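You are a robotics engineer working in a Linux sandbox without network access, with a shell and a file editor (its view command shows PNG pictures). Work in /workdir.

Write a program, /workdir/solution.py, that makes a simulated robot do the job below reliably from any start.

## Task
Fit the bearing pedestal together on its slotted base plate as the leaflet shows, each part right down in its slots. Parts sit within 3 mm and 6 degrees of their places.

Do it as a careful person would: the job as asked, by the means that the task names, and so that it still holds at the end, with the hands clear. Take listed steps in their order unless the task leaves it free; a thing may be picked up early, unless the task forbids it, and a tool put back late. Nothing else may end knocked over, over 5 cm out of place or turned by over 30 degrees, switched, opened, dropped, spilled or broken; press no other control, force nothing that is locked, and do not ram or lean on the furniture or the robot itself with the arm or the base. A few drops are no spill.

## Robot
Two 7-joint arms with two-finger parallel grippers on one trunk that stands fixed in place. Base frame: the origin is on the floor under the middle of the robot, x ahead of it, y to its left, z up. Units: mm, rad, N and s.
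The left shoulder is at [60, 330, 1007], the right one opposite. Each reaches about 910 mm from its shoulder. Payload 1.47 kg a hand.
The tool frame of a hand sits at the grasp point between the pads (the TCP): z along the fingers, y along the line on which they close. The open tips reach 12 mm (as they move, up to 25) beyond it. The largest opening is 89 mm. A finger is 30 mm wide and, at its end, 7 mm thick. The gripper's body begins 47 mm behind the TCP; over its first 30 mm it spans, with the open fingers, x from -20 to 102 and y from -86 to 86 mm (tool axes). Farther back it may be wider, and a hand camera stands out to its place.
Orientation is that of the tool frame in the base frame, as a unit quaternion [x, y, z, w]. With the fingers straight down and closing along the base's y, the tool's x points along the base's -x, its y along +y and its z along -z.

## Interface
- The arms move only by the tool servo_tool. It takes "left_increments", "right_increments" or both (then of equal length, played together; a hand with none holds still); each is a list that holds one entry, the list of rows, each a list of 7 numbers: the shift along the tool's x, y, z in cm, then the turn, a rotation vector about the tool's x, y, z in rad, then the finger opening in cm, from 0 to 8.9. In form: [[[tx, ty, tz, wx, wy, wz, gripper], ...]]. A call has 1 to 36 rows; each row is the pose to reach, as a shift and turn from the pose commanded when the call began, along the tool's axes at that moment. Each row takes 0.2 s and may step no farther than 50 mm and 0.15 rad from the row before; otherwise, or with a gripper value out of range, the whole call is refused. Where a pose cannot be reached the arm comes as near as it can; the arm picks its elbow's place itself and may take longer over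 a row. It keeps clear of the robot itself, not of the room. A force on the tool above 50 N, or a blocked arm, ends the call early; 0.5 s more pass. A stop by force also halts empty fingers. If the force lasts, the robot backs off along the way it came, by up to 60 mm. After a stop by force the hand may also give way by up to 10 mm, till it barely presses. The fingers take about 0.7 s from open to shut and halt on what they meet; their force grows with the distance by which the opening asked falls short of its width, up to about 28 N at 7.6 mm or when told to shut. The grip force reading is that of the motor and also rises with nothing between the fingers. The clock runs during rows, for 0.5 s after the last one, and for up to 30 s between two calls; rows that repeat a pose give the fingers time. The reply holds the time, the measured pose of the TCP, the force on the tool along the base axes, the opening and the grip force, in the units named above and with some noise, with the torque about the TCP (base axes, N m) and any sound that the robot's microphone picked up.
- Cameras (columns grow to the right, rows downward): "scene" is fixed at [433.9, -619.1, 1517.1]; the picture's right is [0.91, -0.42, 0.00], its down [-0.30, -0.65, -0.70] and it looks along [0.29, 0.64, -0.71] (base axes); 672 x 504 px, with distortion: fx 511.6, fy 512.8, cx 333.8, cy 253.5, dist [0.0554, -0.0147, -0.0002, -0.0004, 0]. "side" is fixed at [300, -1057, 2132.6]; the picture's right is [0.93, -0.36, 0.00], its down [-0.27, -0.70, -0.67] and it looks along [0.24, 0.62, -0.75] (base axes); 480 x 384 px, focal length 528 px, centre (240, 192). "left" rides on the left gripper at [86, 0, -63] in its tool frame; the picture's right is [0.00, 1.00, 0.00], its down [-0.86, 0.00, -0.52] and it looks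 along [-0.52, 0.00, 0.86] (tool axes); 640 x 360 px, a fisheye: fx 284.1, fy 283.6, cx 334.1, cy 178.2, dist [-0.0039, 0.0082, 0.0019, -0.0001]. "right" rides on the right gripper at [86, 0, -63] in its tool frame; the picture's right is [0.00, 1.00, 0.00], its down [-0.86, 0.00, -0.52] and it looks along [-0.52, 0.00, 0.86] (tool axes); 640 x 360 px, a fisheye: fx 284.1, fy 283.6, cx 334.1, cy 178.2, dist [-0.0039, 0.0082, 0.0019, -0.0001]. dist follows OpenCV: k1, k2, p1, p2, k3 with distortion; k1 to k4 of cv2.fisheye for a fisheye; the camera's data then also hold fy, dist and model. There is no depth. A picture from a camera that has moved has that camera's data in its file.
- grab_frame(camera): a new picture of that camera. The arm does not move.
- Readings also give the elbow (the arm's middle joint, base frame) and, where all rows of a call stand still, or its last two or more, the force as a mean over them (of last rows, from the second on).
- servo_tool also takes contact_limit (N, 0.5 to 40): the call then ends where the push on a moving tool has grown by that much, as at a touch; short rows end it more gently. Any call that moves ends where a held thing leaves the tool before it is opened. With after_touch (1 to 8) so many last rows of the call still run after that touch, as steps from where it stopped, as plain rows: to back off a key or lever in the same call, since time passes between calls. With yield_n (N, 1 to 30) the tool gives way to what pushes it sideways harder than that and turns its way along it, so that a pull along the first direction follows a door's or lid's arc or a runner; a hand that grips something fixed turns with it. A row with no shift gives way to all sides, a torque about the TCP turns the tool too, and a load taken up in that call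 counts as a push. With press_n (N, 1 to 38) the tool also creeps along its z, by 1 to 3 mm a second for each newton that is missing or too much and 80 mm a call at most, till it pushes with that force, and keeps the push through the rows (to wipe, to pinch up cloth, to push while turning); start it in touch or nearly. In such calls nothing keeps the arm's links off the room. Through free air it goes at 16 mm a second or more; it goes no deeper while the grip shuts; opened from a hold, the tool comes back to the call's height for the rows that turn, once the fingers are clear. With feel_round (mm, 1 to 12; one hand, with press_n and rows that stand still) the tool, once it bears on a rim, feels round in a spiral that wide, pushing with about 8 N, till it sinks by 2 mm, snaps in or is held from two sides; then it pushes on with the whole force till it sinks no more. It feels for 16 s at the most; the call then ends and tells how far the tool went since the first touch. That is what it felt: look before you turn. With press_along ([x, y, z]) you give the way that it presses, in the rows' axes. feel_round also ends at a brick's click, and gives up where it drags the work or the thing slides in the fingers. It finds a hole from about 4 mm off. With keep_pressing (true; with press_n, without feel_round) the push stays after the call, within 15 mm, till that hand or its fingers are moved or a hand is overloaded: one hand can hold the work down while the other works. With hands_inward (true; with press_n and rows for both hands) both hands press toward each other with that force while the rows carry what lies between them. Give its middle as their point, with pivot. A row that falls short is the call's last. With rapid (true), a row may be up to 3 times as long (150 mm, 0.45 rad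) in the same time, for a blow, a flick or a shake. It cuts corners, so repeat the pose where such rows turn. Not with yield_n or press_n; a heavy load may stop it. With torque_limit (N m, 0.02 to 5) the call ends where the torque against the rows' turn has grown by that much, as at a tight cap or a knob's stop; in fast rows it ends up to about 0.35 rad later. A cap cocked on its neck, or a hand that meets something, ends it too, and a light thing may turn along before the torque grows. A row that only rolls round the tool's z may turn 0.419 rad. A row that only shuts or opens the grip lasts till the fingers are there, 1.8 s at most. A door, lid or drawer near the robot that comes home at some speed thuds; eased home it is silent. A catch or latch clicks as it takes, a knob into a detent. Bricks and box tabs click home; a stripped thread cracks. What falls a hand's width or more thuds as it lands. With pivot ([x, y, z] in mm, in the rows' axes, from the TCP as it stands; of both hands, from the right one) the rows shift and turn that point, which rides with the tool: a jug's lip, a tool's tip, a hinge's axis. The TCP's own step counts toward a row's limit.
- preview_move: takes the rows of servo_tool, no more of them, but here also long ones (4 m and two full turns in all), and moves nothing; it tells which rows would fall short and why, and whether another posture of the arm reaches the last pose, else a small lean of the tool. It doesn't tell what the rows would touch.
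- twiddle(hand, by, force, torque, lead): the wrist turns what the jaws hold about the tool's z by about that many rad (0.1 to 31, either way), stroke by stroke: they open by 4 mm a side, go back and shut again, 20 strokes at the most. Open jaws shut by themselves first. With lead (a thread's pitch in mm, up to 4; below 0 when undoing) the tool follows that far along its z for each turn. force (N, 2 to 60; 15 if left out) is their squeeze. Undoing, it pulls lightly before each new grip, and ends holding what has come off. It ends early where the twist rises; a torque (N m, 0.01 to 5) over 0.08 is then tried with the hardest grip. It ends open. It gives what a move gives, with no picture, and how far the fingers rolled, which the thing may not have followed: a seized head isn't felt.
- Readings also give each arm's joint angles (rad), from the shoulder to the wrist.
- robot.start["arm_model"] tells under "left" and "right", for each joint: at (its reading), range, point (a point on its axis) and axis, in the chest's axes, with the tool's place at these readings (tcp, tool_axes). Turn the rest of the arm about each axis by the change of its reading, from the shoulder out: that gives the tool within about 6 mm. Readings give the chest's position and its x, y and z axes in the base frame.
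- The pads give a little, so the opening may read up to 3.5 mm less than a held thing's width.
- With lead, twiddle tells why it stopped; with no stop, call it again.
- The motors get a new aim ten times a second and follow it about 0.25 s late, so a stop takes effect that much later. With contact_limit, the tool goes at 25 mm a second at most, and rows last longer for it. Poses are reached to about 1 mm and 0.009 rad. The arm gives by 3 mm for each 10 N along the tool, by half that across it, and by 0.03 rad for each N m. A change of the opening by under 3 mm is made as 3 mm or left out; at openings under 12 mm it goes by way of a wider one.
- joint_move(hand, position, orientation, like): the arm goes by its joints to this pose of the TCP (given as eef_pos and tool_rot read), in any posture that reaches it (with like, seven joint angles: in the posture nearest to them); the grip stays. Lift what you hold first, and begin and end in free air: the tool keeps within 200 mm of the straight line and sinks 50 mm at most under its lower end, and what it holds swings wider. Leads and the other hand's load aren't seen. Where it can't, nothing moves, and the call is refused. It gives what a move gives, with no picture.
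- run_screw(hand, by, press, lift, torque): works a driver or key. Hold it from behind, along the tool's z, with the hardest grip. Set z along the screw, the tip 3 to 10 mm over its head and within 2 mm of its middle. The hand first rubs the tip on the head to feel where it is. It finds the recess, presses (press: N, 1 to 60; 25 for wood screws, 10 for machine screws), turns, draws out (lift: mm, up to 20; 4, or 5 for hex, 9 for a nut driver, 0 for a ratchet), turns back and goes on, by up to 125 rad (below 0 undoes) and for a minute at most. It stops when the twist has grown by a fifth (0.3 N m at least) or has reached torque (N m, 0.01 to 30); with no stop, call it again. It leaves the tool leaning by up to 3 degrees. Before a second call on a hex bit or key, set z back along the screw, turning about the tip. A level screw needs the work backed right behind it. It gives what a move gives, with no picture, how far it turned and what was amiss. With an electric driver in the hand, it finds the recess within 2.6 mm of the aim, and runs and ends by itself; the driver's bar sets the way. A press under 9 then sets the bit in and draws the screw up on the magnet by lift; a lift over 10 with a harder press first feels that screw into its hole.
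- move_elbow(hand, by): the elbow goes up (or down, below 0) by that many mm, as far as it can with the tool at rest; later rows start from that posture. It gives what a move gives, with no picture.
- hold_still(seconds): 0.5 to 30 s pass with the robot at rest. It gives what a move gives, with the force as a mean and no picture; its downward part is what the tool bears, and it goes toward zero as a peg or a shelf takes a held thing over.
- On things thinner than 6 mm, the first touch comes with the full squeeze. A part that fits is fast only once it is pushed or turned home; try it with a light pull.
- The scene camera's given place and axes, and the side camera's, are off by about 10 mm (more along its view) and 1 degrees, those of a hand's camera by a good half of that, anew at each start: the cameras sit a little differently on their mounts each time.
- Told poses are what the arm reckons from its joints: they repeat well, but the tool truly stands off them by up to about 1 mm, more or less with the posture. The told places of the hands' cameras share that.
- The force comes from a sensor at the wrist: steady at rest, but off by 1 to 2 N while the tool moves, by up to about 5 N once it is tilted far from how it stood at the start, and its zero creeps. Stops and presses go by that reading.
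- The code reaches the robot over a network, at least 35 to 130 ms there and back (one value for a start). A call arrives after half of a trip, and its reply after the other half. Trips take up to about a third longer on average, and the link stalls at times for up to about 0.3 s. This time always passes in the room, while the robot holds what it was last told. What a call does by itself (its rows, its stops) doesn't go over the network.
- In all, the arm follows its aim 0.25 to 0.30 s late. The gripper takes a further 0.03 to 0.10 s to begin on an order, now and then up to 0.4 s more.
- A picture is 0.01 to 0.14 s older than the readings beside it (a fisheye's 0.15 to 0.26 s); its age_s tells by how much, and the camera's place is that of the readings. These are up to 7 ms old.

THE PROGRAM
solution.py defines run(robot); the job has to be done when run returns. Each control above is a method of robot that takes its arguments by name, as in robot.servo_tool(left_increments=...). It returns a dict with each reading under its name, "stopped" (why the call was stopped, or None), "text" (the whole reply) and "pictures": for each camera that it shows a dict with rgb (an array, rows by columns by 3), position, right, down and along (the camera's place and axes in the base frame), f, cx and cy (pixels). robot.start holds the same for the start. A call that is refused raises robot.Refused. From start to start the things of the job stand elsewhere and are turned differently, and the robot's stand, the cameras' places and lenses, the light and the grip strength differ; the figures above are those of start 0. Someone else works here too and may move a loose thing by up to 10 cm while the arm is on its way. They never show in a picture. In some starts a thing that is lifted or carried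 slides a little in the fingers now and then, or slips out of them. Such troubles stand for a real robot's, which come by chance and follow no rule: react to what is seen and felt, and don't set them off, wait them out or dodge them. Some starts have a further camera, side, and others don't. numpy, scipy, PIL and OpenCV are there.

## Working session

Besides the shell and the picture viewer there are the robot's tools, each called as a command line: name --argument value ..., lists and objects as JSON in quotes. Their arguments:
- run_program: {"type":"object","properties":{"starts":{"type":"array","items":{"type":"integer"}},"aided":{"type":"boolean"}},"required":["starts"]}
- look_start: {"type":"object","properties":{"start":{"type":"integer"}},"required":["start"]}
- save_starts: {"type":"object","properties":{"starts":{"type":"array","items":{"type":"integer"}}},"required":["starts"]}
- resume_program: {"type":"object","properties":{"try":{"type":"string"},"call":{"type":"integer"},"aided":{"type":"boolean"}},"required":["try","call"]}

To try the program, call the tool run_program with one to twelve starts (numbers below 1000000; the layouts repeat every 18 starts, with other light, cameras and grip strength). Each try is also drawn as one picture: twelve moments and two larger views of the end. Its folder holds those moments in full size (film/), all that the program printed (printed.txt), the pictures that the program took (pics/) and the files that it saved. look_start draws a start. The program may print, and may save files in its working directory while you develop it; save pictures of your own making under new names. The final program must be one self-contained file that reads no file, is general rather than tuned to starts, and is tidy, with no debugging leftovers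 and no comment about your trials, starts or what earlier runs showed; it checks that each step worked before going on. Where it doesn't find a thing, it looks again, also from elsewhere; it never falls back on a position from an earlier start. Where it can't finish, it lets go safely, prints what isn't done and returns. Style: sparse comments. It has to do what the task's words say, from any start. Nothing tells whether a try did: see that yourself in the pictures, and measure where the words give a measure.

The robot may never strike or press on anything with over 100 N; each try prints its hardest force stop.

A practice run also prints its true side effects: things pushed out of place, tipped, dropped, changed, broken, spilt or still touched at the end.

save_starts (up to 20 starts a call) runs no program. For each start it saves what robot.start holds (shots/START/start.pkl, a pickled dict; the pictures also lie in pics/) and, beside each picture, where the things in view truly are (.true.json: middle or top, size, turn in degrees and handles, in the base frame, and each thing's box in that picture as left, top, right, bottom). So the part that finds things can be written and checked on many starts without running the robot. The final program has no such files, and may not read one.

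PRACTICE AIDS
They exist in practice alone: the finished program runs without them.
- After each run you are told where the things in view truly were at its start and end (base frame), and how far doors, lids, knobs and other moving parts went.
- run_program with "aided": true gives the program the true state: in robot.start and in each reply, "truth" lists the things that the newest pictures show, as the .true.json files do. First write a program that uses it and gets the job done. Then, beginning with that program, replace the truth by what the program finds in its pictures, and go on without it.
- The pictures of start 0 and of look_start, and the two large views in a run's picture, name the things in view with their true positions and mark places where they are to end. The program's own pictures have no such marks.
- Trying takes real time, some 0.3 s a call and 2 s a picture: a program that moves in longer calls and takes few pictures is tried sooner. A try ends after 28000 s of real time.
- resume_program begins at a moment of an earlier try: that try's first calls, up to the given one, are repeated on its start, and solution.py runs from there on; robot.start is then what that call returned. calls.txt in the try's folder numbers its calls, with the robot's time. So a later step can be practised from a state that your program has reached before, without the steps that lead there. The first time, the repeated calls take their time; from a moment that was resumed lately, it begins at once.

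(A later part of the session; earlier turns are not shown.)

```bash
cd /workdir; cat src/a_geom.py src/b_parts.py
```

```text
import collections
import contextlib
import functools
import itertools

import cv2
import numpy as np
from scipy import ndimage
from scipy.optimize import least_squares
from scipy.spatial import cKDTree
from scipy.spatial.transform import Rotation

X, Y, Z = np.eye(3)
HANDS = ("left", "right")


# ---------------------------------------------------------------- frames

def rot(axis, angle):
    return Rotation.from_rotvec(np.asarray(axis, float) * angle).as_matrix()


def frame(p=(0, 0, 0), R=np.eye(3)):
    T = np.eye(4)
    T[:3, :3], T[:3, 3] = R, p
    return T


def flat(x, y, z, yaw=0.0):
    return frame((x, y, z), rot(Z, yaw))


def inv(T):
    return frame(-T[:3, :3].T @ T[:3, 3], T[:3, :3].T)


def apply(T, points):
    return points @ T[:3, :3].T + T[:3, 3]


def shifted(T, d):
    return frame(T[:3, 3] + d, T[:3, :3])


def twist(v):
    return frame(v[:3], Rotation.from_rotvec(v[3:]).as_matrix())


def untwist(T):
    return np.r_[T[:3, 3], Rotation.from_matrix(T[:3, :3]).as_rotvec()]


def heading(T):
    return np.arctan2(T[1, 0], T[0, 0])


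def unit(v):
    return v / (np.linalg.norm(v, axis=-1, keepdims=True) + 1e-12)


def square(R):
    u, _, vt = np.linalg.svd(R)
    return u @ vt


def levelled(T):
    return flat(*T[:3, 3], heading(T))


def apart(A, B, arm=60.0):
    """How far two poses differ, with a turn counted at this arm's length."""
    way = untwist(inv(A) @ B)
    return np.hypot(np.linalg.norm(way[:3]), arm * np.linalg.norm(way[3:]))


def pointing(azimuth, lean=0.0):
    """Fingers down with the camera behind them as seen along the azimuth, then leaned that way."""
    return rot(Z, azimuth) @ rot(Y, -lean) @ np.diag([-1.0, 1.0, -1.0])


# ---------------------------------------------------------------- shapes

def rect(x, y, dx, dy):
    return np.array([x, y]) + np.array([(-1, -1), (1, -1), (1, 1), (-1, 1)]) * [dx / 2, dy / 2]


def arc(x, y, r, n=24, start=0.0, end=None):
    a = np.linspace(start, 2 * np.pi if end is None else end, n, endpoint=end is not None)
    return np.c_[x + r * np.cos(a), y + r * np.sin(a)]


def mirrored(half):
    return np.array(list(half) + [(-x, y) for x, y in reversed(half)], float)


def moved_edges(rows, T):
    return np.c_[apply(T, rows[:, :3]), (rows[:, 3:12].reshape(-1, 3, 3) @ T[:3, :3].T).reshape(-1, 9), rows[:, 12]]


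UPRIGHT = frame(R=rot(X, np.pi / 2))


class Prism:
    """An outline with holes, drawn out along its z from low to high; place sets it in its shape."""

    def __init__(self, outline, low, high, holes=(), place=np.eye(4)):
        self.low, self.high, self.place = low, high, place
        self.loops = []
        for i, loop in enumerate([outline, *holes]):
            loop = np.asarray(loop, float)
            turning = cv2.contourArea(loop.astype(np.float32), True)
            self.loops.append(loop if (turning > 0) == (i == 0) else loop[::-1])
        self.corner = self.loops[0].min(0) - 30
        size = np.ceil((self.loops[0].max(0) + 30 - self.corner) * 4).astype(int)
        solid = np.zeros(size[::-1], np.uint8)
        cv2.fillPoly(solid, [np.round((k - self.corner) * 64).astype(np.int32) for k in self.loops], 1, shift=4)
        outside = cv2.distanceTransform(1 - solid, cv2.DIST_L2, 5)
        inside = cv2.distanceTransform(solid, cv2.DIST_L2, 5)
        self.field = (outside - inside + solid) / 4
        self.box = np.r_[self.loops[0].min(0), low], np.r_[self.loops[0].max(0), high]

    def distance(self, p):
        size = np.array(self.field.shape[::-1]) - 1
        cell = (p[..., :2] - self.corner) * 4
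        kept = np.clip(cell, 0, size)
        i = (kept + 0.5).astype(int)
        across = self.field[i[..., 1], i[..., 0]] + np.abs(cell - kept).max(-1) / 4
        along = np.maximum(self.low - p[..., 2], p[..., 2] - self.high)
        return np.where((across > 0) & (along > 0), np.hypot(across, along), np.maximum(across, along))

    def hides(self, p, eye):
        d = eye - p
        d[np.abs(d) < 1e-6] = 1e-6
        a, b = (self.box[0] - p) / d, (self.box[1] - p) / d
        enter, leave = np.maximum(np.minimum(a, b).max(1), 0), np.minimum(np.maximum(a, b).min(1), 1)
        hit = leave > enter
        if hit.any():
            t = enter[hit, None] + (leave - enter)[hit, None] * np.linspace(0.01, 0.99, 20) ** 2
            hit[hit] = (self.distance(p[hit, None] + t[..., None] * d[hit, None]) < -0.05).any(1)
        return hit

    def edges(self, step):
        """Rows of point, tangent, the two face normals and whether it only shows as an outline."""
        rows = []
        for loop in self.loops:
            ends = np.roll(loop, -1, 0)
            tangents = np.c_[unit(ends - loop), np.zeros(len(loop))]
            normals = np.cross(tangents, Z)
            for a, b, t, n, before in zip(loop, ends, tangents, normals, np.roll(normals, 1, 0)):
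                count = max(1, int(np.linalg.norm(b - a) / step + 0.4))
                for s in (np.arange(count) + 0.5) / count:
                    rows.append([*(a + s * (b - a)), self.high, *t, *Z, *n, 0])
                    rows.append([*(a + s * (b - a)), self.low, *t, *-Z, *n, 0])
                count = max(1, int((self.high - self.low) / step + 0.4))
                for s in (np.arange(count) + 0.5) / count:
                    rows.append([*a, self.low + s * (self.high - self.low), *Z, *n, *before, n @ before > 0.9])
        return moved_edges(np.array(rows, float), self.place)


class Shape:
    def __init__(self, *prisms, step=3.0):
        self.prisms = prisms
        self.edges = np.vstack([p.edges(step) for p in prisms])
        self.points = self.edges[:, :3]
        self.middle, self.half = (self.points.max(0) + self.points.min(0)) / 2, np.ptp(self.points, axis=0) / 2

    def distance(self, points):
        return np.min([p.distance(apply(inv(p.place), points)) for p in self.prisms], 0)

    def hides(self, points, eye):
        return np.any([p.hides(apply(inv(p.place), points), apply(inv(p.place), eye)) for p in self.prisms], 0)


class Group:
    """Shapes that stand at fixed places in one frame."""

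    def __init__(self, members):
        self.members = members
        self.edges = np.vstack([moved_edges(shape.edges, at) for shape, at in members])
        self.points = self.edges[:, :3]

    def hides(self, points, eye):
        return np.any([shape.hides(apply(inv(at), points), apply(inv(at), eye)) for shape, at in self.members], 0)


# ---------------------------------------------------------------- the parts, their boards and the gripper

def plate(outline, holes=()):
    return Shape(Prism(outline, -2.5, 2.5, holes, UPRIGHT), step=2.5)


def tab(x, length):
    return [(x - length / 2, 0), (x - length / 2, -7), (x + length / 2, -7), (x + length / 2, 0)]


def fourfold(make):
    return [make(a, b) for a in (1, -1) for b in (1, -1)]


BASE = Shape(Prism(rect(0, 0, 260, 160), -8, 0, [
    rect(116, 0, 5.6, 24.6), rect(-116, 0, 5.6, 24.6),
    *fourfold(lambda a, b: rect(47 * a, 19 * b, 24.6, 5.6)),
    *fourfold(lambda a, b: rect(24 * a, 40 * b, 5.6, 18.6)),
    *fourfold(lambda a, b: rect(70 * a, 46 * b, 5.6, 18.6)),
    *fourfold(lambda a, b: arc(108 * a, 58 * b, 6.6, 16))]), step=4)
WEB = plate(mirrored([*tab(47, 24), (90, 0), (90, 60), (72.9, 60), (72.9, 29.7), (67.1, 29.7), (67.1, 60),
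                      (56, 60), (56, 67), (38, 67), (38, 60)]))
RIB = plate(mirrored([(16.1, 0), (16.1, 30.3), (21.9, 30.3), (21.9, 0), *tab(46, 18), (65, 0), (65, 14), (29, 60)]))
GUSSET = plate([(-18, 0), *tab(0, 18), (25, 0), (25, 12), (-8, 50), (-18, 50)])
LUG = plate([(-22, 0), *tab(0, 24), (22, 0), *arc(0, 30, 22, 17, 0, np.pi)], [arc(0, 31, 8.5, 16)])
TOP = Shape(Prism(rect(0, 0, 156, 58), -8, 0, [
    arc(47, 0, 8.4, 20), arc(-47, 0, 8.4, 20), *fourfold(lambda a, b: rect(47 * a, 19 * b, 18.8, 5.8))]))
BOSS = Shape(Prism(arc(0, 0, 13), 0, 18, [arc(0, 0, 5, 16)]), Prism(arc(0, 0, 8, 16), -5.6, 0),
             Prism(arc(0, 0, 6.6, 12), -7, -5.6))
LARGE_BOARD = Shape(Prism(rect(0, 0, 230, 170), -18, 0, [arc(30, -52, 8.5, 16), arc(85, -52, 8.5, 16)]), step=5)
SMALL_BOARD = Shape(Prism(rect(0, 0, 230, 150), -18, 0), step=5)
REST = Shape(Prism(rect(66, 0, 16, 70), -16, 0), Prism(rect(-66, 0, 16, 70), -16, 0), Prism(rect(0, 0, 116, 16), -16, -7))
REST_OUTLINE = mirrored([(58, -8), (58, -35), (74, -35), (74, 35), (58, 35), (58, 8)])
LEAFLET = Shape(Prism([(0, 0), (130, 0), (130, 265)], -210, 210, place=UPRIGHT), step=12)

NOMINAL_MOUNT = frame((86.1, 0, -63.4), rot(Y, -0.5437) @ rot(Z, np.pi / 2))


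def tip_depth(opening):
    return np.interp(opening, [0, 12, 26, 40, 58, 70, 89], [23.6, 24.3, 24.4, 23.3, 20.6, 17.6, 11.6])


def finger_boxes(opening):
    tip, inner = tip_depth(opening), opening / 2
    right = [((-15, inner, tip - 39), (15, inner + 7, tip)),
             ((-8, inner + 7, tip - 39), (8, inner + 14, tip - 9)),
             ((-14, inner + 1, tip - 52), (14, inner + 22, tip - 39)),
             ((-13, inner - 5, -47), (13, inner + 46, tip - 52))]
    flip = np.array([1, -1, 1])
    boxes = [(np.array(a, float), np.array(b, float)) for a, b in right]
    boxes += [(a * flip, b * flip) for a, b in boxes]
    return [(np.minimum(a, b), np.maximum(a, b)) for a, b in boxes]


@functools.cache
def gripper(opening):
    """Points on the gripper's skin, and the room that each should keep."""
    body = [((-22, -52, -77), (32, 52, -47)), ((-38, -52, -170), (38, 52, -77)), ((-57, -30, -120), (-30, 30, -82)),
            ((32, -22, -110), (73, 22, -72)), ((73, -22, -98), (110, 22, -62)), ((-50, -50, -300), (50, 50, -170))]
    boxes = [(box, 5, 0.6) for box in finger_boxes(opening)] + [(box, 15, 7.0) for box in body]
    points, margins = [], []
    for (low, high), step, margin in boxes:
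        axes = [np.linspace(a, b, int(np.ceil((b - a) / step)) + 1) for a, b in zip(low, high)]
        grid = np.stack(np.meshgrid(*axes, indexing="ij"), -1).reshape(-1, 3)
        points.append(grid[((grid == low) | (grid == high)).any(1)])
        margins.append(np.full(len(points[-1]), margin))
    return np.vstack(points), np.concatenate(margins)


# A grasp's pose is that of the tool in the frame of the part.
Grasp = collections.namedtuple("Grasp", "pose width opening cost")


def grasp_at(tip, R, width, opening, cost):
    return Grasp(frame(tip - tip_depth(width) * R[:, 2], R), width, opening, cost)


def from_above(lows, offsets, leans, width, opening, yaws=(0, 180)):
    """Grasps by the height of the fingers' lowest corner, an offset, a lean in the pads' plane and a turn."""
    grasps = []
    leans = np.radians(sorted({sign * lean for lean in leans for sign in (1, -1)}))
    for low, x, lean, yaw in itertools.product(lows, offsets, leans, np.radians(yaws)):
        cos = np.cos(lean)
        upright, lying = 15 * (cos - np.cos(2 * lean)), 10.5 - 15 * abs(cos)
        for ahead in [upright] * int(cos > 0.4) + [lying] * int(cos < 0.8):
            tip = rot(Z, yaw) @ [np.sign(lean) * ahead, 0, low + 15 * abs(np.sin(lean))] + x * X
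            cost = 0.6 * lows.index(low) + abs(x) / 12 + 3 * abs(lean) + (ahead != upright)
            grasps.append(grasp_at(tip, pointing(yaw, lean), width, opening, cost))
    return grasps


def from_all_sides(prism):
    """Grasps of a plate, however it lies: by its faces, and across its edges."""
    solid = np.argwhere(prism.field < 0)[::40, ::-1] / 4 + prism.corner
    centre, loop = solid.mean(0), prism.loops[0]
    rim = np.vstack([np.linspace(a, b, 2 + int(np.linalg.norm(b - a))) for a, b in zip(loop, np.roll(loop, -1, 0))])
    middle, thickness = np.r_[centre, (prism.low + prism.high) / 2], prism.high - prism.low
    grasps = []
    for angle, offset in itertools.product(np.radians(np.arange(0, 360, 15)), (0, 8, -8, 16, -16, 28, -28, 50, -50)):
        along, across = rot(Z, angle)[:, :2].T
        side, ahead = ((rim - centre) @ np.c_[across[:2], along[:2]]).T
        strip = np.abs(side - offset) < 15
        if np.sum(np.abs(side - offset) < 5) < 2:
            continue
        near, far = ahead[strip].min(), ahead[strip].max()
        for depth, flip in itertools.product((28, 16), (1, -1)):
            tip = middle + offset * across + (near + depth) * along
            if prism.distance(tip - 7 * along) < -1.5:
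                cost = 2 + abs(offset) / 15 + (28 - depth) / 10 + max(0, -near - depth) / 40
                grasps.append(grasp_at(tip, np.c_[flip * np.cross(Z, along), flip * Z, along], thickness, thickness + 11, cost))
        one, other = side[strip & (ahead < near + 0.3)], side[strip & (ahead > far - 0.3)]
        shared = min(one.max(), other.max()) - max(one.min(), other.min())
        contact = (min(one.max(), other.max()) + max(one.min(), other.min())) / 2
        widths = [np.ptp(ahead[np.abs(side - offset) < half]) for half in (11, 18)]
        if far - near > 78 or shared < -2 or max(np.ptp(one), np.ptp(other)) < 7 or np.ptp(widths) > 0.5 or abs(offset) > 30:
            continue
        for face, lean, short in itertools.product((1, -1), np.radians([0, 20, -20, 40, -40]), (0.9, 2.2)):
            R = rot(along, lean) @ np.c_[face * np.cross(Z, along), along, -face * Z]
            corner = -15 * np.sign(R[2, 0] * face) * R[:, 0] if lean else np.zeros(3)
            tip = middle + (contact if lean else offset) * across + (near + far) / 2 * along - corner
            cost = 2 + abs(contact) / 15 + 4 * abs(lean) + short + max(0, 12 - shared) / 12
            grasps.append(grasp_at(tip + face * (short - thickness / 2) * Z, R, round(far - near), round(far - near) + 8, cost))
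    return [g._replace(pose=prism.place @ g.pose) for g in grasps]


class Kind:
    """One step of the leaflet: a sort of part, its places on the base plate, and the ways to hold it."""

    def __init__(self, name, shape, places, grasps, turns=2, entry=7, aside=0):
        self.name, self.shape, self.places, self.grasps, self.entry, self.aside = name, shape, places, grasps, entry, aside
        self.turns = [flat(0, 0, 0, 2 * np.pi * i / turns) for i in range(turns)]
        self.plain = min(grasps, key=lambda g: g.cost).pose

    def all_grasps(self):
        return self.grasps + (from_all_sides(self.shape.prisms[0]) if self.shape is not BOSS else [])


QUARTER = np.pi / 2
WEBS = Kind("web", WEB, [flat(0, y, 0) for y in (19, -19)], from_above([30], [0, 12, -12, 24, -24], [0, 10, 20, 30], 5, 24))
GUSSETS = Kind("gusset", GUSSET, fourfold(lambda a, b: flat(24 * a, 40 * b, 0, b * QUARTER)),
               from_above([14, 22], [2, 6], [0, 10, 20], 5, 20), turns=1, aside=3)
RIBS = Kind("rib", RIB, [flat(x, 0, 0, QUARTER) for x in (70, -70)],
            from_above([36, 46], [0], [0, 5], 5, 22) + from_above([18], [40, -40], [0, 15], 5, 20), entry=60)
LUGS = Kind("lug", LUG, [flat(x, 0, 0, QUARTER) for x in (116, -116)], from_above([22, 32], [0], [0, 10, 20, 30], 5, 18))
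TOPS = Kind("top plate", TOP, [flat(0, 0, 68)], from_above([-6.6, -5, -3.6, -2.6], [0, 12, -12, 24, -24], [0, 10, 20], 58, 66))
BOSSES = Kind("boss", BOSS, [flat(x, 0, 68) for x in (47, -47)],
              from_above([4, 2], [0], range(0, 136, 15), 26, 40, range(0, 360, 15)), turns=12)
KINDS = [WEBS, GUSSETS, RIBS, LUGS, TOPS, BOSSES]
DRAGGING = from_above([12, 22, 32], [0], [0, 10, 20], 5, 18)
```

```bash
cd /workdir; cat src/c_view.py
```

```text
# ---------------------------------------------------------------- pictures

def lookup(image, uv):
    return cv2.remap(np.float32(image), np.float32(uv), None, cv2.INTER_LINEAR)


def edge_gaps(image):
    """For each of eight directions, how many pixels away the next edge is."""
    image = cv2.GaussianBlur(np.float32(image), (0, 0), 0.8)
    gx, gy = (cv2.Sobel(image, cv2.CV_32F, *d) for d in ((1, 0), (0, 1)))
    edges = cv2.Canny(gx.astype(np.int16), gy.astype(np.int16), 18, 36, L2gradient=True) > 0
    turn = np.arctan2(2 * (gx * gy).sum(2), (gx * gx - gy * gy).sum(2))
    return np.array([cv2.distanceTransform(np.uint8(~edges | (np.cos(turn - k * np.pi / 4) < 0.75)), cv2.DIST_L2, 3)
                     .clip(0, 30).astype(np.float16) for k in range(8)])


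def direction(u, v):
    return np.round(np.arctan2(v, u) * 8 / np.pi).astype(int) % 8


class View:
    """A hand camera's picture, with the pose of the tool and the opening when it was taken."""

    def __init__(self, picture, tcp, opening, hand):
        self.picture, self.opening, self.hand = picture, opening, hand
        axes = square(np.c_[picture["right"], picture["down"], picture["along"]])
        self.tool = frame(tcp, axes @ NOMINAL_MOUNT[:3, :3].T)
        self.image = np.ascontiguousarray(picture["rgb"], np.uint8)
        self.height, self.width = self.image.shape[:2]

    @property
    def pose(self):
        return self.tool @ self.hand.mount

    def project(self, points):
        c = self.picture
        q = apply(inv(self.pose), points)
        r = np.hypot(q[..., 0], q[..., 1]) + 1e-9
        angle = np.minimum(np.arctan2(r, q[..., 2]), 1.6)
        scale = angle * np.polyval([*c["dist"][3::-1], 1], angle ** 2) / r
        return q[..., :2] * scale[..., None] * [c["f"], c["fy"]] + [c["cx"], c["cy"]]

    def mask(self):
        """0 at the rim of the picture, 1 on the fingers, 2 elsewhere."""
        v, u = np.mgrid[:self.height, :self.width]
        fingers = np.zeros(u.shape, np.uint8)
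        for low, high in finger_boxes(self.opening):
            corners = np.array(list(itertools.product(*zip(low - 1.0, high + 1.0))))
            hull = cv2.convexHull(self.project(apply(self.tool, corners)).round().astype(np.int32))
            cv2.fillConvexPoly(fingers, hull, 1)
        mask = (np.hypot(u - self.picture["cx"], v - self.picture["cy"]) < 1.08 * self.picture["f"]) * (2 - fingers)
        mask[:3] = mask[-3:] = mask[:, :3] = mask[:, -3:] = 0
        return mask

    def clear(self, uv, before_fingers=0):
        i = np.clip(uv + 0.5, 0, [self.width - 1, self.height - 1]).astype(int)
        return self.mask[i[..., 1], i[..., 0]] + before_fingers >= 2

    def shows(self, points):
        x, y, z = apply(inv(self.tool), points).T
        return self.clear(self.project(points), (x > 15.5) & (z < 100) & (np.abs(y) < self.opening / 2 + 3))

    def outlines(self):
        return edge_gaps(self.image)

    def stuff(self):
        """Three layers that tell where the picture has the colour of the table's top, of wood and of steel."""
        logs = np.log(cv2.GaussianBlur(np.float32(self.image), (0, 0), 1.0) + 4)
        tint = logs[..., ::2] - logs[..., 1:2]
        lit = tint[self.image.max(2) > 40]
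        tint -= np.median(lit[lit[:, 0] < np.percentile(lit[:, 0], 30)], 0)
        bare, blue = np.linalg.norm(tint, axis=2) < 0.13, tint[..., 1] > 0
        return np.dstack([bare, ~bare & ~blue, ~bare & blue])

    def trace(self, shape, pose, others=()):
        """The shape's edge points that can be seen, their pixels, and the normals there."""
        e, eye = shape.edges, apply(inv(pose), self.pose[:3, 3])
        sight = unit(eye - e[:, :3])
        one, two = (sight * e[:, 6:9]).sum(1), (sight * e[:, 9:12]).sum(1)
        e = e[(np.maximum(one, two) > 0) & ((e[:, 12] == 0) | (one * two < 0))]
        e = e[self.shows(apply(pose, e[:, :3]))]
        lifted = e[:, :3] + 0.4 * (e[:, 6:9] + e[:, 9:12])
        seen = ~shape.hides(lifted, eye)
        lifted = apply(pose, lifted)
        for other, at in others:
            if seen.any():
                seen[seen] = ~other.hides(apply(inv(at), lifted[seen]), apply(inv(at), self.pose[:3, 3]))
        e = e[seen]
        uv = self.project(apply(pose, e[:, :3]))
        along = self.project(apply(pose, e[:, :3] + e[:, 3:6])) - uv
        long = np.linalg.norm(along, axis=1) * np.linalg.norm(e[:, :3] - eye, axis=1) > 0.15 * self.picture["f"]
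        return e[long, :3], uv[long], unit(along[long, ::-1] * [1, -1])

    def crossings(self, uv, normal, reach):
        """Offsets along the normals at which the picture has an edge, and each edge's contrast."""
        s = np.arange(-reach - 1, reach + 1.1, 0.5)
        line = uv[:, None] + s[:, None] * normal[:, None]
        side = (normal[:, ::-1] * [1, -1])[:, None]
        linear = cv2.LUT(self.image, np.linspace(0, 1, 256, dtype=np.float32) ** 2.2)
        profile = sum(cv2.remap(linear, np.float32(line + k * side), None, cv2.INTER_CUBIC) for k in (-1, 0, 1)) / 3
        slope = np.linalg.norm(profile[:, 2:] - profile[:, :-2], axis=2)
        a, b, c = slope[:, :-2], slope[:, 1:-1], slope[:, 2:]
        contrast = b / (np.linalg.norm(profile[:, 2:-2], axis=2) + 0.01) ** 0.55
        offset = s[2:-2] + 0.25 * (a - c) / np.minimum(a - 2 * b + c, -1e-9)
        peak = (b >= a) & (b > c) & (contrast > 0.02)
        return np.where(peak, offset, 99.0), np.where(peak, contrast, 0.0)

    def slopes(self, points, pose):
        """How the pixels move with a small twist of the pose."""
        steps = np.r_[0.1, 0.1, 0.1, 1e-3, 1e-3, 1e-3]
        uv = self.project(apply(pose, points))
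        return np.stack([(self.project(apply(pose @ twist(d), points)) - uv) / s
                         for d, s in zip(np.diag(steps), steps)], -1)


class Fit:
    """A pose, the share of the shape's visible edge points that lie on edges there, and how many are visible."""

    def __init__(self, pose, share=0.0, count=0):
        self.pose, self.share, self.count = pose, share, count
        self.merit = (share - 0.25) * np.sqrt(count)
        self.sure = share > 0.62 and count > 110


def agreement(shape, pose, views, others=()):
    hits = []
    for view in views:
        _, uv, normal = view.trace(shape, pose, others)
        u, v = np.round(uv).astype(int).T
        hits.extend(view.outlines[direction(*normal.T), v, u] < 1.2)
    return Fit(pose, np.mean(hits), len(hits)) if len(hits) >= 12 else Fit(pose)


def search(shape, pose, views, spans, others=(), cell=1.5, keep=1):
    """The poses on a grid of twists (half widths in spans) whose edges lie best on the pictures' edges."""
    arms = [np.linalg.norm(np.cross(shape.points, axis), axis=1).max() for axis in (X, Y, Z)]
    steps = cell * np.r_[1, 1, 1, 1.4 / np.array(arms)]
    axes = [np.arange(-round(w / s), round(w / s) + 1) * s for w, s in zip(spans, steps)]
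    grid = np.stack(np.meshgrid(*axes, indexing="ij"), -1).reshape(-1, 6)
    turns = Rotation.from_rotvec(grid[:, 3:]).as_matrix()
    score, total = np.zeros(len(grid)), 0
    for view in views:
        points, _, normal = view.trace(shape, pose, others)
        if len(points) < 8:
            continue
        some = np.random.default_rng(0).permutation(len(points))[:120]
        points, normal = points[some], normal[some]
        way = direction(*normal.T)
        blur = max(1.2, 0.7 * cell * view.picture["f"] / np.linalg.norm(view.pose[:3, 3] - pose[:3, 3]))
        for part in np.array_split(np.arange(len(grid)), 1 + len(grid) // 2000):
            uv = view.project(apply(pose, points @ turns[part].transpose(0, 2, 1) + grid[part, None, :3]))
            i = np.clip(uv + 0.5, 0, [view.width - 1, view.height - 1]).astype(int)
            gap = view.outlines[way, i[..., 1], i[..., 0]].astype(np.float32)
            score[part] += np.exp(-0.5 * (gap / blur) ** 2).sum(1)
        total += len(points)
    score -= 1e-4 * max(total, 1) * np.linalg.norm(grid / steps, axis=1)
    block = score.reshape([len(a) for a in axes])
    peaks = np.flatnonzero(block == ndimage.maximum_filter(block, 3))
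    return [pose @ twist(grid[i]) for i in peaks[np.argsort(-score[peaks])[:keep]]]


def fit(shape, pose, views, slack, others=(), reaches=(4, 2.5, 1.5), prior=None):
    """Draws the shape's edges onto the pictures' edges; slack is how far each twist from the prior may go."""
    prior = pose if prior is None else prior
    stiffness = np.diag(1 / np.square(slack))
    for reach in reaches:
        rows = []
        for view in views:
            points, uv, normal = view.trace(shape, pose, others)
            if len(points):
                rows.append((np.einsum("ni,nij->nj", normal, view.slopes(points, pose)), *view.crossings(uv, normal, reach)))
        if sum(len(r[0]) for r in rows) < 12:
            return Fit(pose)
        J, offsets, contrast = (np.concatenate(r) for r in zip(*rows))
        trust = contrast / (contrast + 0.08)
        away, d, n = untwist(inv(prior) @ pose), np.zeros(6), np.arange(len(J))
        for width in np.geomspace(reach * 0.6, max(0.3, reach * 0.2), 8):
            miss = offsets - (J @ d)[:, None]
            weights = trust / (1 + (miss / width) ** 2) ** 2
            best = weights.argmax(1)
            miss, w = miss[n, best], weights[n, best]
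            weight = J.T @ (J * w[:, None])
            d += np.linalg.solve(weight + stiffness, J.T @ (w * miss) - stiffness @ (away + d))
        pose = pose @ twist(d)
    return agreement(shape, pose, views, others)


CELL = 2.5
GRID = np.stack(np.meshgrid(np.arange(300, 1100, CELL), np.arange(-720, 800, CELL), indexing="ij"), -1)


def cells(xy):
    return np.clip(np.round((xy - GRID[0, 0]) / CELL).astype(np.int32), 0, np.array(GRID.shape[:2]) - 1)


class Chart:
    """The table from above, put together from several views."""
    MARGIN = 100
    BARE, WOOD, STEEL = 8, 9, 10

    def __init__(self, views, table):
        self.views, self.table, self.levels = views, table, {}

    def level(self, height):
        """At this height above the table: eight layers of edges by their direction, and the three colours."""
        if height not in self.levels:
            points = np.dstack([GRID, np.full(GRID.shape[:2], self.table + height)])
            total, seen = 0.0, 1e-3
            for view in self.views:
                sight, uv = view.pose[:3, 3] - points, view.project(points)
                weight = np.float32(view.clear(uv) * sight[..., 2] ** 4 * 1e5 / (sight ** 2).sum(-1) ** 3)
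                weight = cv2.erode(weight, np.ones((3, 3), np.uint8))
                edges = np.exp(-0.5 * (np.float32(edge_gaps(lookup(view.image, uv))) / 1.2) ** 2)
                total = total + np.r_[edges, lookup(view.stuff, uv).transpose(2, 0, 1)] * weight
                seen = seen + weight
            self.levels[height] = total / seen
        return self.levels[height]

    def outline(self):
        _, labels = cv2.connectedComponents(cv2.erode(np.uint8(self.level(0)[self.BARE] > 0.6), np.ones((5, 5), np.uint8)))
        large = np.flatnonzero(np.bincount(labels.ravel())[1:] > 0.02 * labels.size) + 1
        return cv2.convexHull(np.float32(GRID[np.isin(labels, large)]))[:, 0]

    def match(self, loops, height, filling, yaws, keep):
        """Poses at this height at which the closed outlines lie on edges and the first one holds the filling."""
        edges = Prism(loops[0], 0, 1, loops[1:]).edges(4.0)
        edges = edges[edges[:, 8] > 0.5]
        edges = edges[np.linspace(0, len(edges) - 1, min(len(edges), 120)).astype(int)]
        inner = np.array([p for p in np.random.default_rng(0).uniform(loops[0].min(0), loops[0].max(0), (80, 2))
                          if cv2.pointPolygonTest(np.float32(loops[0]), tuple(p), False) > 0])[:30]
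        layers = np.pad(np.float32([*self.level(height)[:8], filling]), [(0, 0), (self.MARGIN,) * 2, (self.MARGIN,) * 2])
        rows, columns = filling.shape
        best, turn = np.zeros((2, rows, columns), np.float32)

        def mean(channels, points):
            total = np.zeros((rows, columns), np.float32)
            for k, (i, j) in zip(channels, np.round(points / CELL).astype(int) + self.MARGIN):
                total += layers[k, i:i + rows, j:j + columns]
            return total / len(points)

        for yaw in yaws:
            R = rot(Z, yaw)[:2, :2]
            normals = edges[:, 9:11] @ R.T
            score = mean(direction(normals[:, 1], normals[:, 0]), edges[:, :2] @ R.T) * mean([8] * len(inner), inner @ R.T) ** 2
            turn[score > best] = yaw
            best = np.maximum(best, score)
        peaks = np.argwhere((best == ndimage.maximum_filter(best, 9)) & (best > 0.03))
        peaks = peaks[np.argsort(-best[tuple(peaks.T)])[:keep]]
        return [flat(*GRID[i, j], self.table + height, turn[i, j]) for i, j in peaks]


class Traces:
    """The places above the table at which several views agree on edges of steel that no known thing accounts for."""
    LAYERS = 46

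    def __init__(self, views, scene):
        self.corner = np.r_[GRID[0, 0], scene.table + CELL]
        inside = scene.on_table(GRID) > 5
        total, seen = np.zeros((2, *inside.shape, self.LAYERS), np.float32)
        for view in views:
            layers = self.strange(view, scene)
            for k in range(self.LAYERS):
                points = np.c_[GRID[inside], np.full(inside.sum(), self.corner[2] + k * CELL)]
                i = np.clip(view.project(points) + 0.5, 0, [view.width - 1, view.height - 1]).astype(int)
                weight = 1 / (1 + (((points - view.pose[:3, 3]) ** 2).sum(1) / 450 ** 2) ** 2)
                strange, telling = layers[i[:, 1], i[:, 0]].T * weight
                total[inside, k] += strange
                seen[inside, k] += telling
        self.field = (total / (seen + 0.7)) ** 3
        voxels = np.argwhere(self.field > 0.03)
        self.field[tuple(voxels[scene.gap(self.corner + voxels * CELL, scene.known()) < 1].T)] = 0

    @staticmethod
    def strange(view, scene):
        """Two layers: how near each pixel is to such an edge, and whether the view can tell."""
        edges, known = view.outlines == 0, np.zeros(view.outlines.shape, np.uint8)
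        telling = np.uint8(view.mask == 2)
        for thing in scene.known():
            _, uv, normal = view.trace(thing.shape, thing.pose, scene.around(thing))
            for p, n in zip(uv, normal):
                a, b = (np.round(p + s * n[::-1] * [1, -1]).astype(int).tolist() for s in (3, -3))
                cv2.line(known[direction(*n)], a, b, 1, 4)
            if thing is scene.leaflet:
                corners = view.project(apply(thing.pose, thing.shape.points)).round().astype(np.int32)
                cv2.fillConvexPoly(telling, cv2.convexHull(corners), 0)
        steel = ndimage.binary_dilation(ndimage.binary_opening(view.stuff[..., 2]), iterations=2)
        strange = edges.any(0) & ~(edges & (known > 0)).any(0) & steel
        gaps = cv2.distanceTransform(np.uint8(~strange), cv2.DIST_L2, 3)
        return np.dstack([np.exp(-0.5 * (gaps / 1.4) ** 2) * telling, telling])

    def score(self, field, points, R, p):
        scores = []
        for some in np.array_split(np.arange(len(p)), 1 + len(p) // 5000):
            i = ((points @ R[some].transpose(0, 2, 1) + p[some, None] - self.corner) / CELL + 0.5).astype(np.int32)
            sunk, i = i[..., 2] < -1, np.clip(i, 0, np.array(field.shape) - 1)
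            scores.append((field[i[..., 0], i[..., 1], i[..., 2]] - sunk).mean(1))
        return np.concatenate(scores)

    def hunt(self, shape, keep=14, seeds=300000):
        """Poses, however tilted, that lay a plate's rim on the traces: drawn through three of them, then climbed."""
        rng, axes, size = np.random.default_rng(0), shape.prisms[0].place[:3, :3], np.linalg.norm(shape.half)
        rim = rng.permutation(shape.points[np.abs(shape.edges[:, 3:6] @ axes[:, 2]) < 0.5])[:80] - shape.middle
        strongest = np.argpartition(self.field.ravel(), -3000)[-3000:]
        cloud = self.corner + np.transpose(np.unravel_index(strongest, self.field.shape)) * CELL
        near = cKDTree(cloud).query_ball_point(cloud, size)
        counts, near = np.array([len(n) for n in near]), np.concatenate(near)
        first = rng.integers(len(cloud), size=seeds)
        a, b = (cloud[near[np.cumsum(counts)[first] - 1 - rng.integers(counts[first])]] - cloud[first]
                + rng.normal(0, 0.5, (seeds, 3)) for _ in range(2))
        normal = unit(np.cross(a, b))
        along = unit(np.cross(normal, rng.normal(size=(seeds, 3))))
        R = np.stack([along, np.cross(normal, along), normal], 2) @ axes.T
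        p = cloud[first] - (R @ rim[rng.integers(len(rim), size=seeds), :, None])[..., 0]
        soft = ndimage.gaussian_filter(ndimage.maximum_filter(self.field, 3), 1.0)
        arms = np.linalg.norm(shape.half * (1 - np.eye(3)), axis=1) / 1.3
        for field, count, scales in ((soft, 2500, np.geomspace(5, 2, 75)), (self.field, 1000, np.geomspace(2.5, 0.6, 150))):
            best = np.argsort(-self.score(field, rim[:40], R, p))[:count]
            R, p = R[best], p[best]
            values = self.score(field, rim, R, p)
            for scale in scales:
                step = rng.normal(0, scale, (count, 6)) * (rng.random((count, 6)) < 0.5)
                turned, moved = R @ Rotation.from_rotvec(step[:, 3:] / arms).as_matrix(), p + (R @ step[:, :3, None])[..., 0]
                tried = self.score(field, rim, turned, moved)
                better = tried > values
                R[better], p[better], values[better] = turned[better], moved[better], tried[better]
        found = []
        for i in np.argsort(-values):
            if len(found) < keep and all(apart(frame(p[i], R[i]), other, size) > 12 for other in found):
                found.append(frame(p[i], R[i]))
        return [pose @ frame(-shape.middle) for pose in found]
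```

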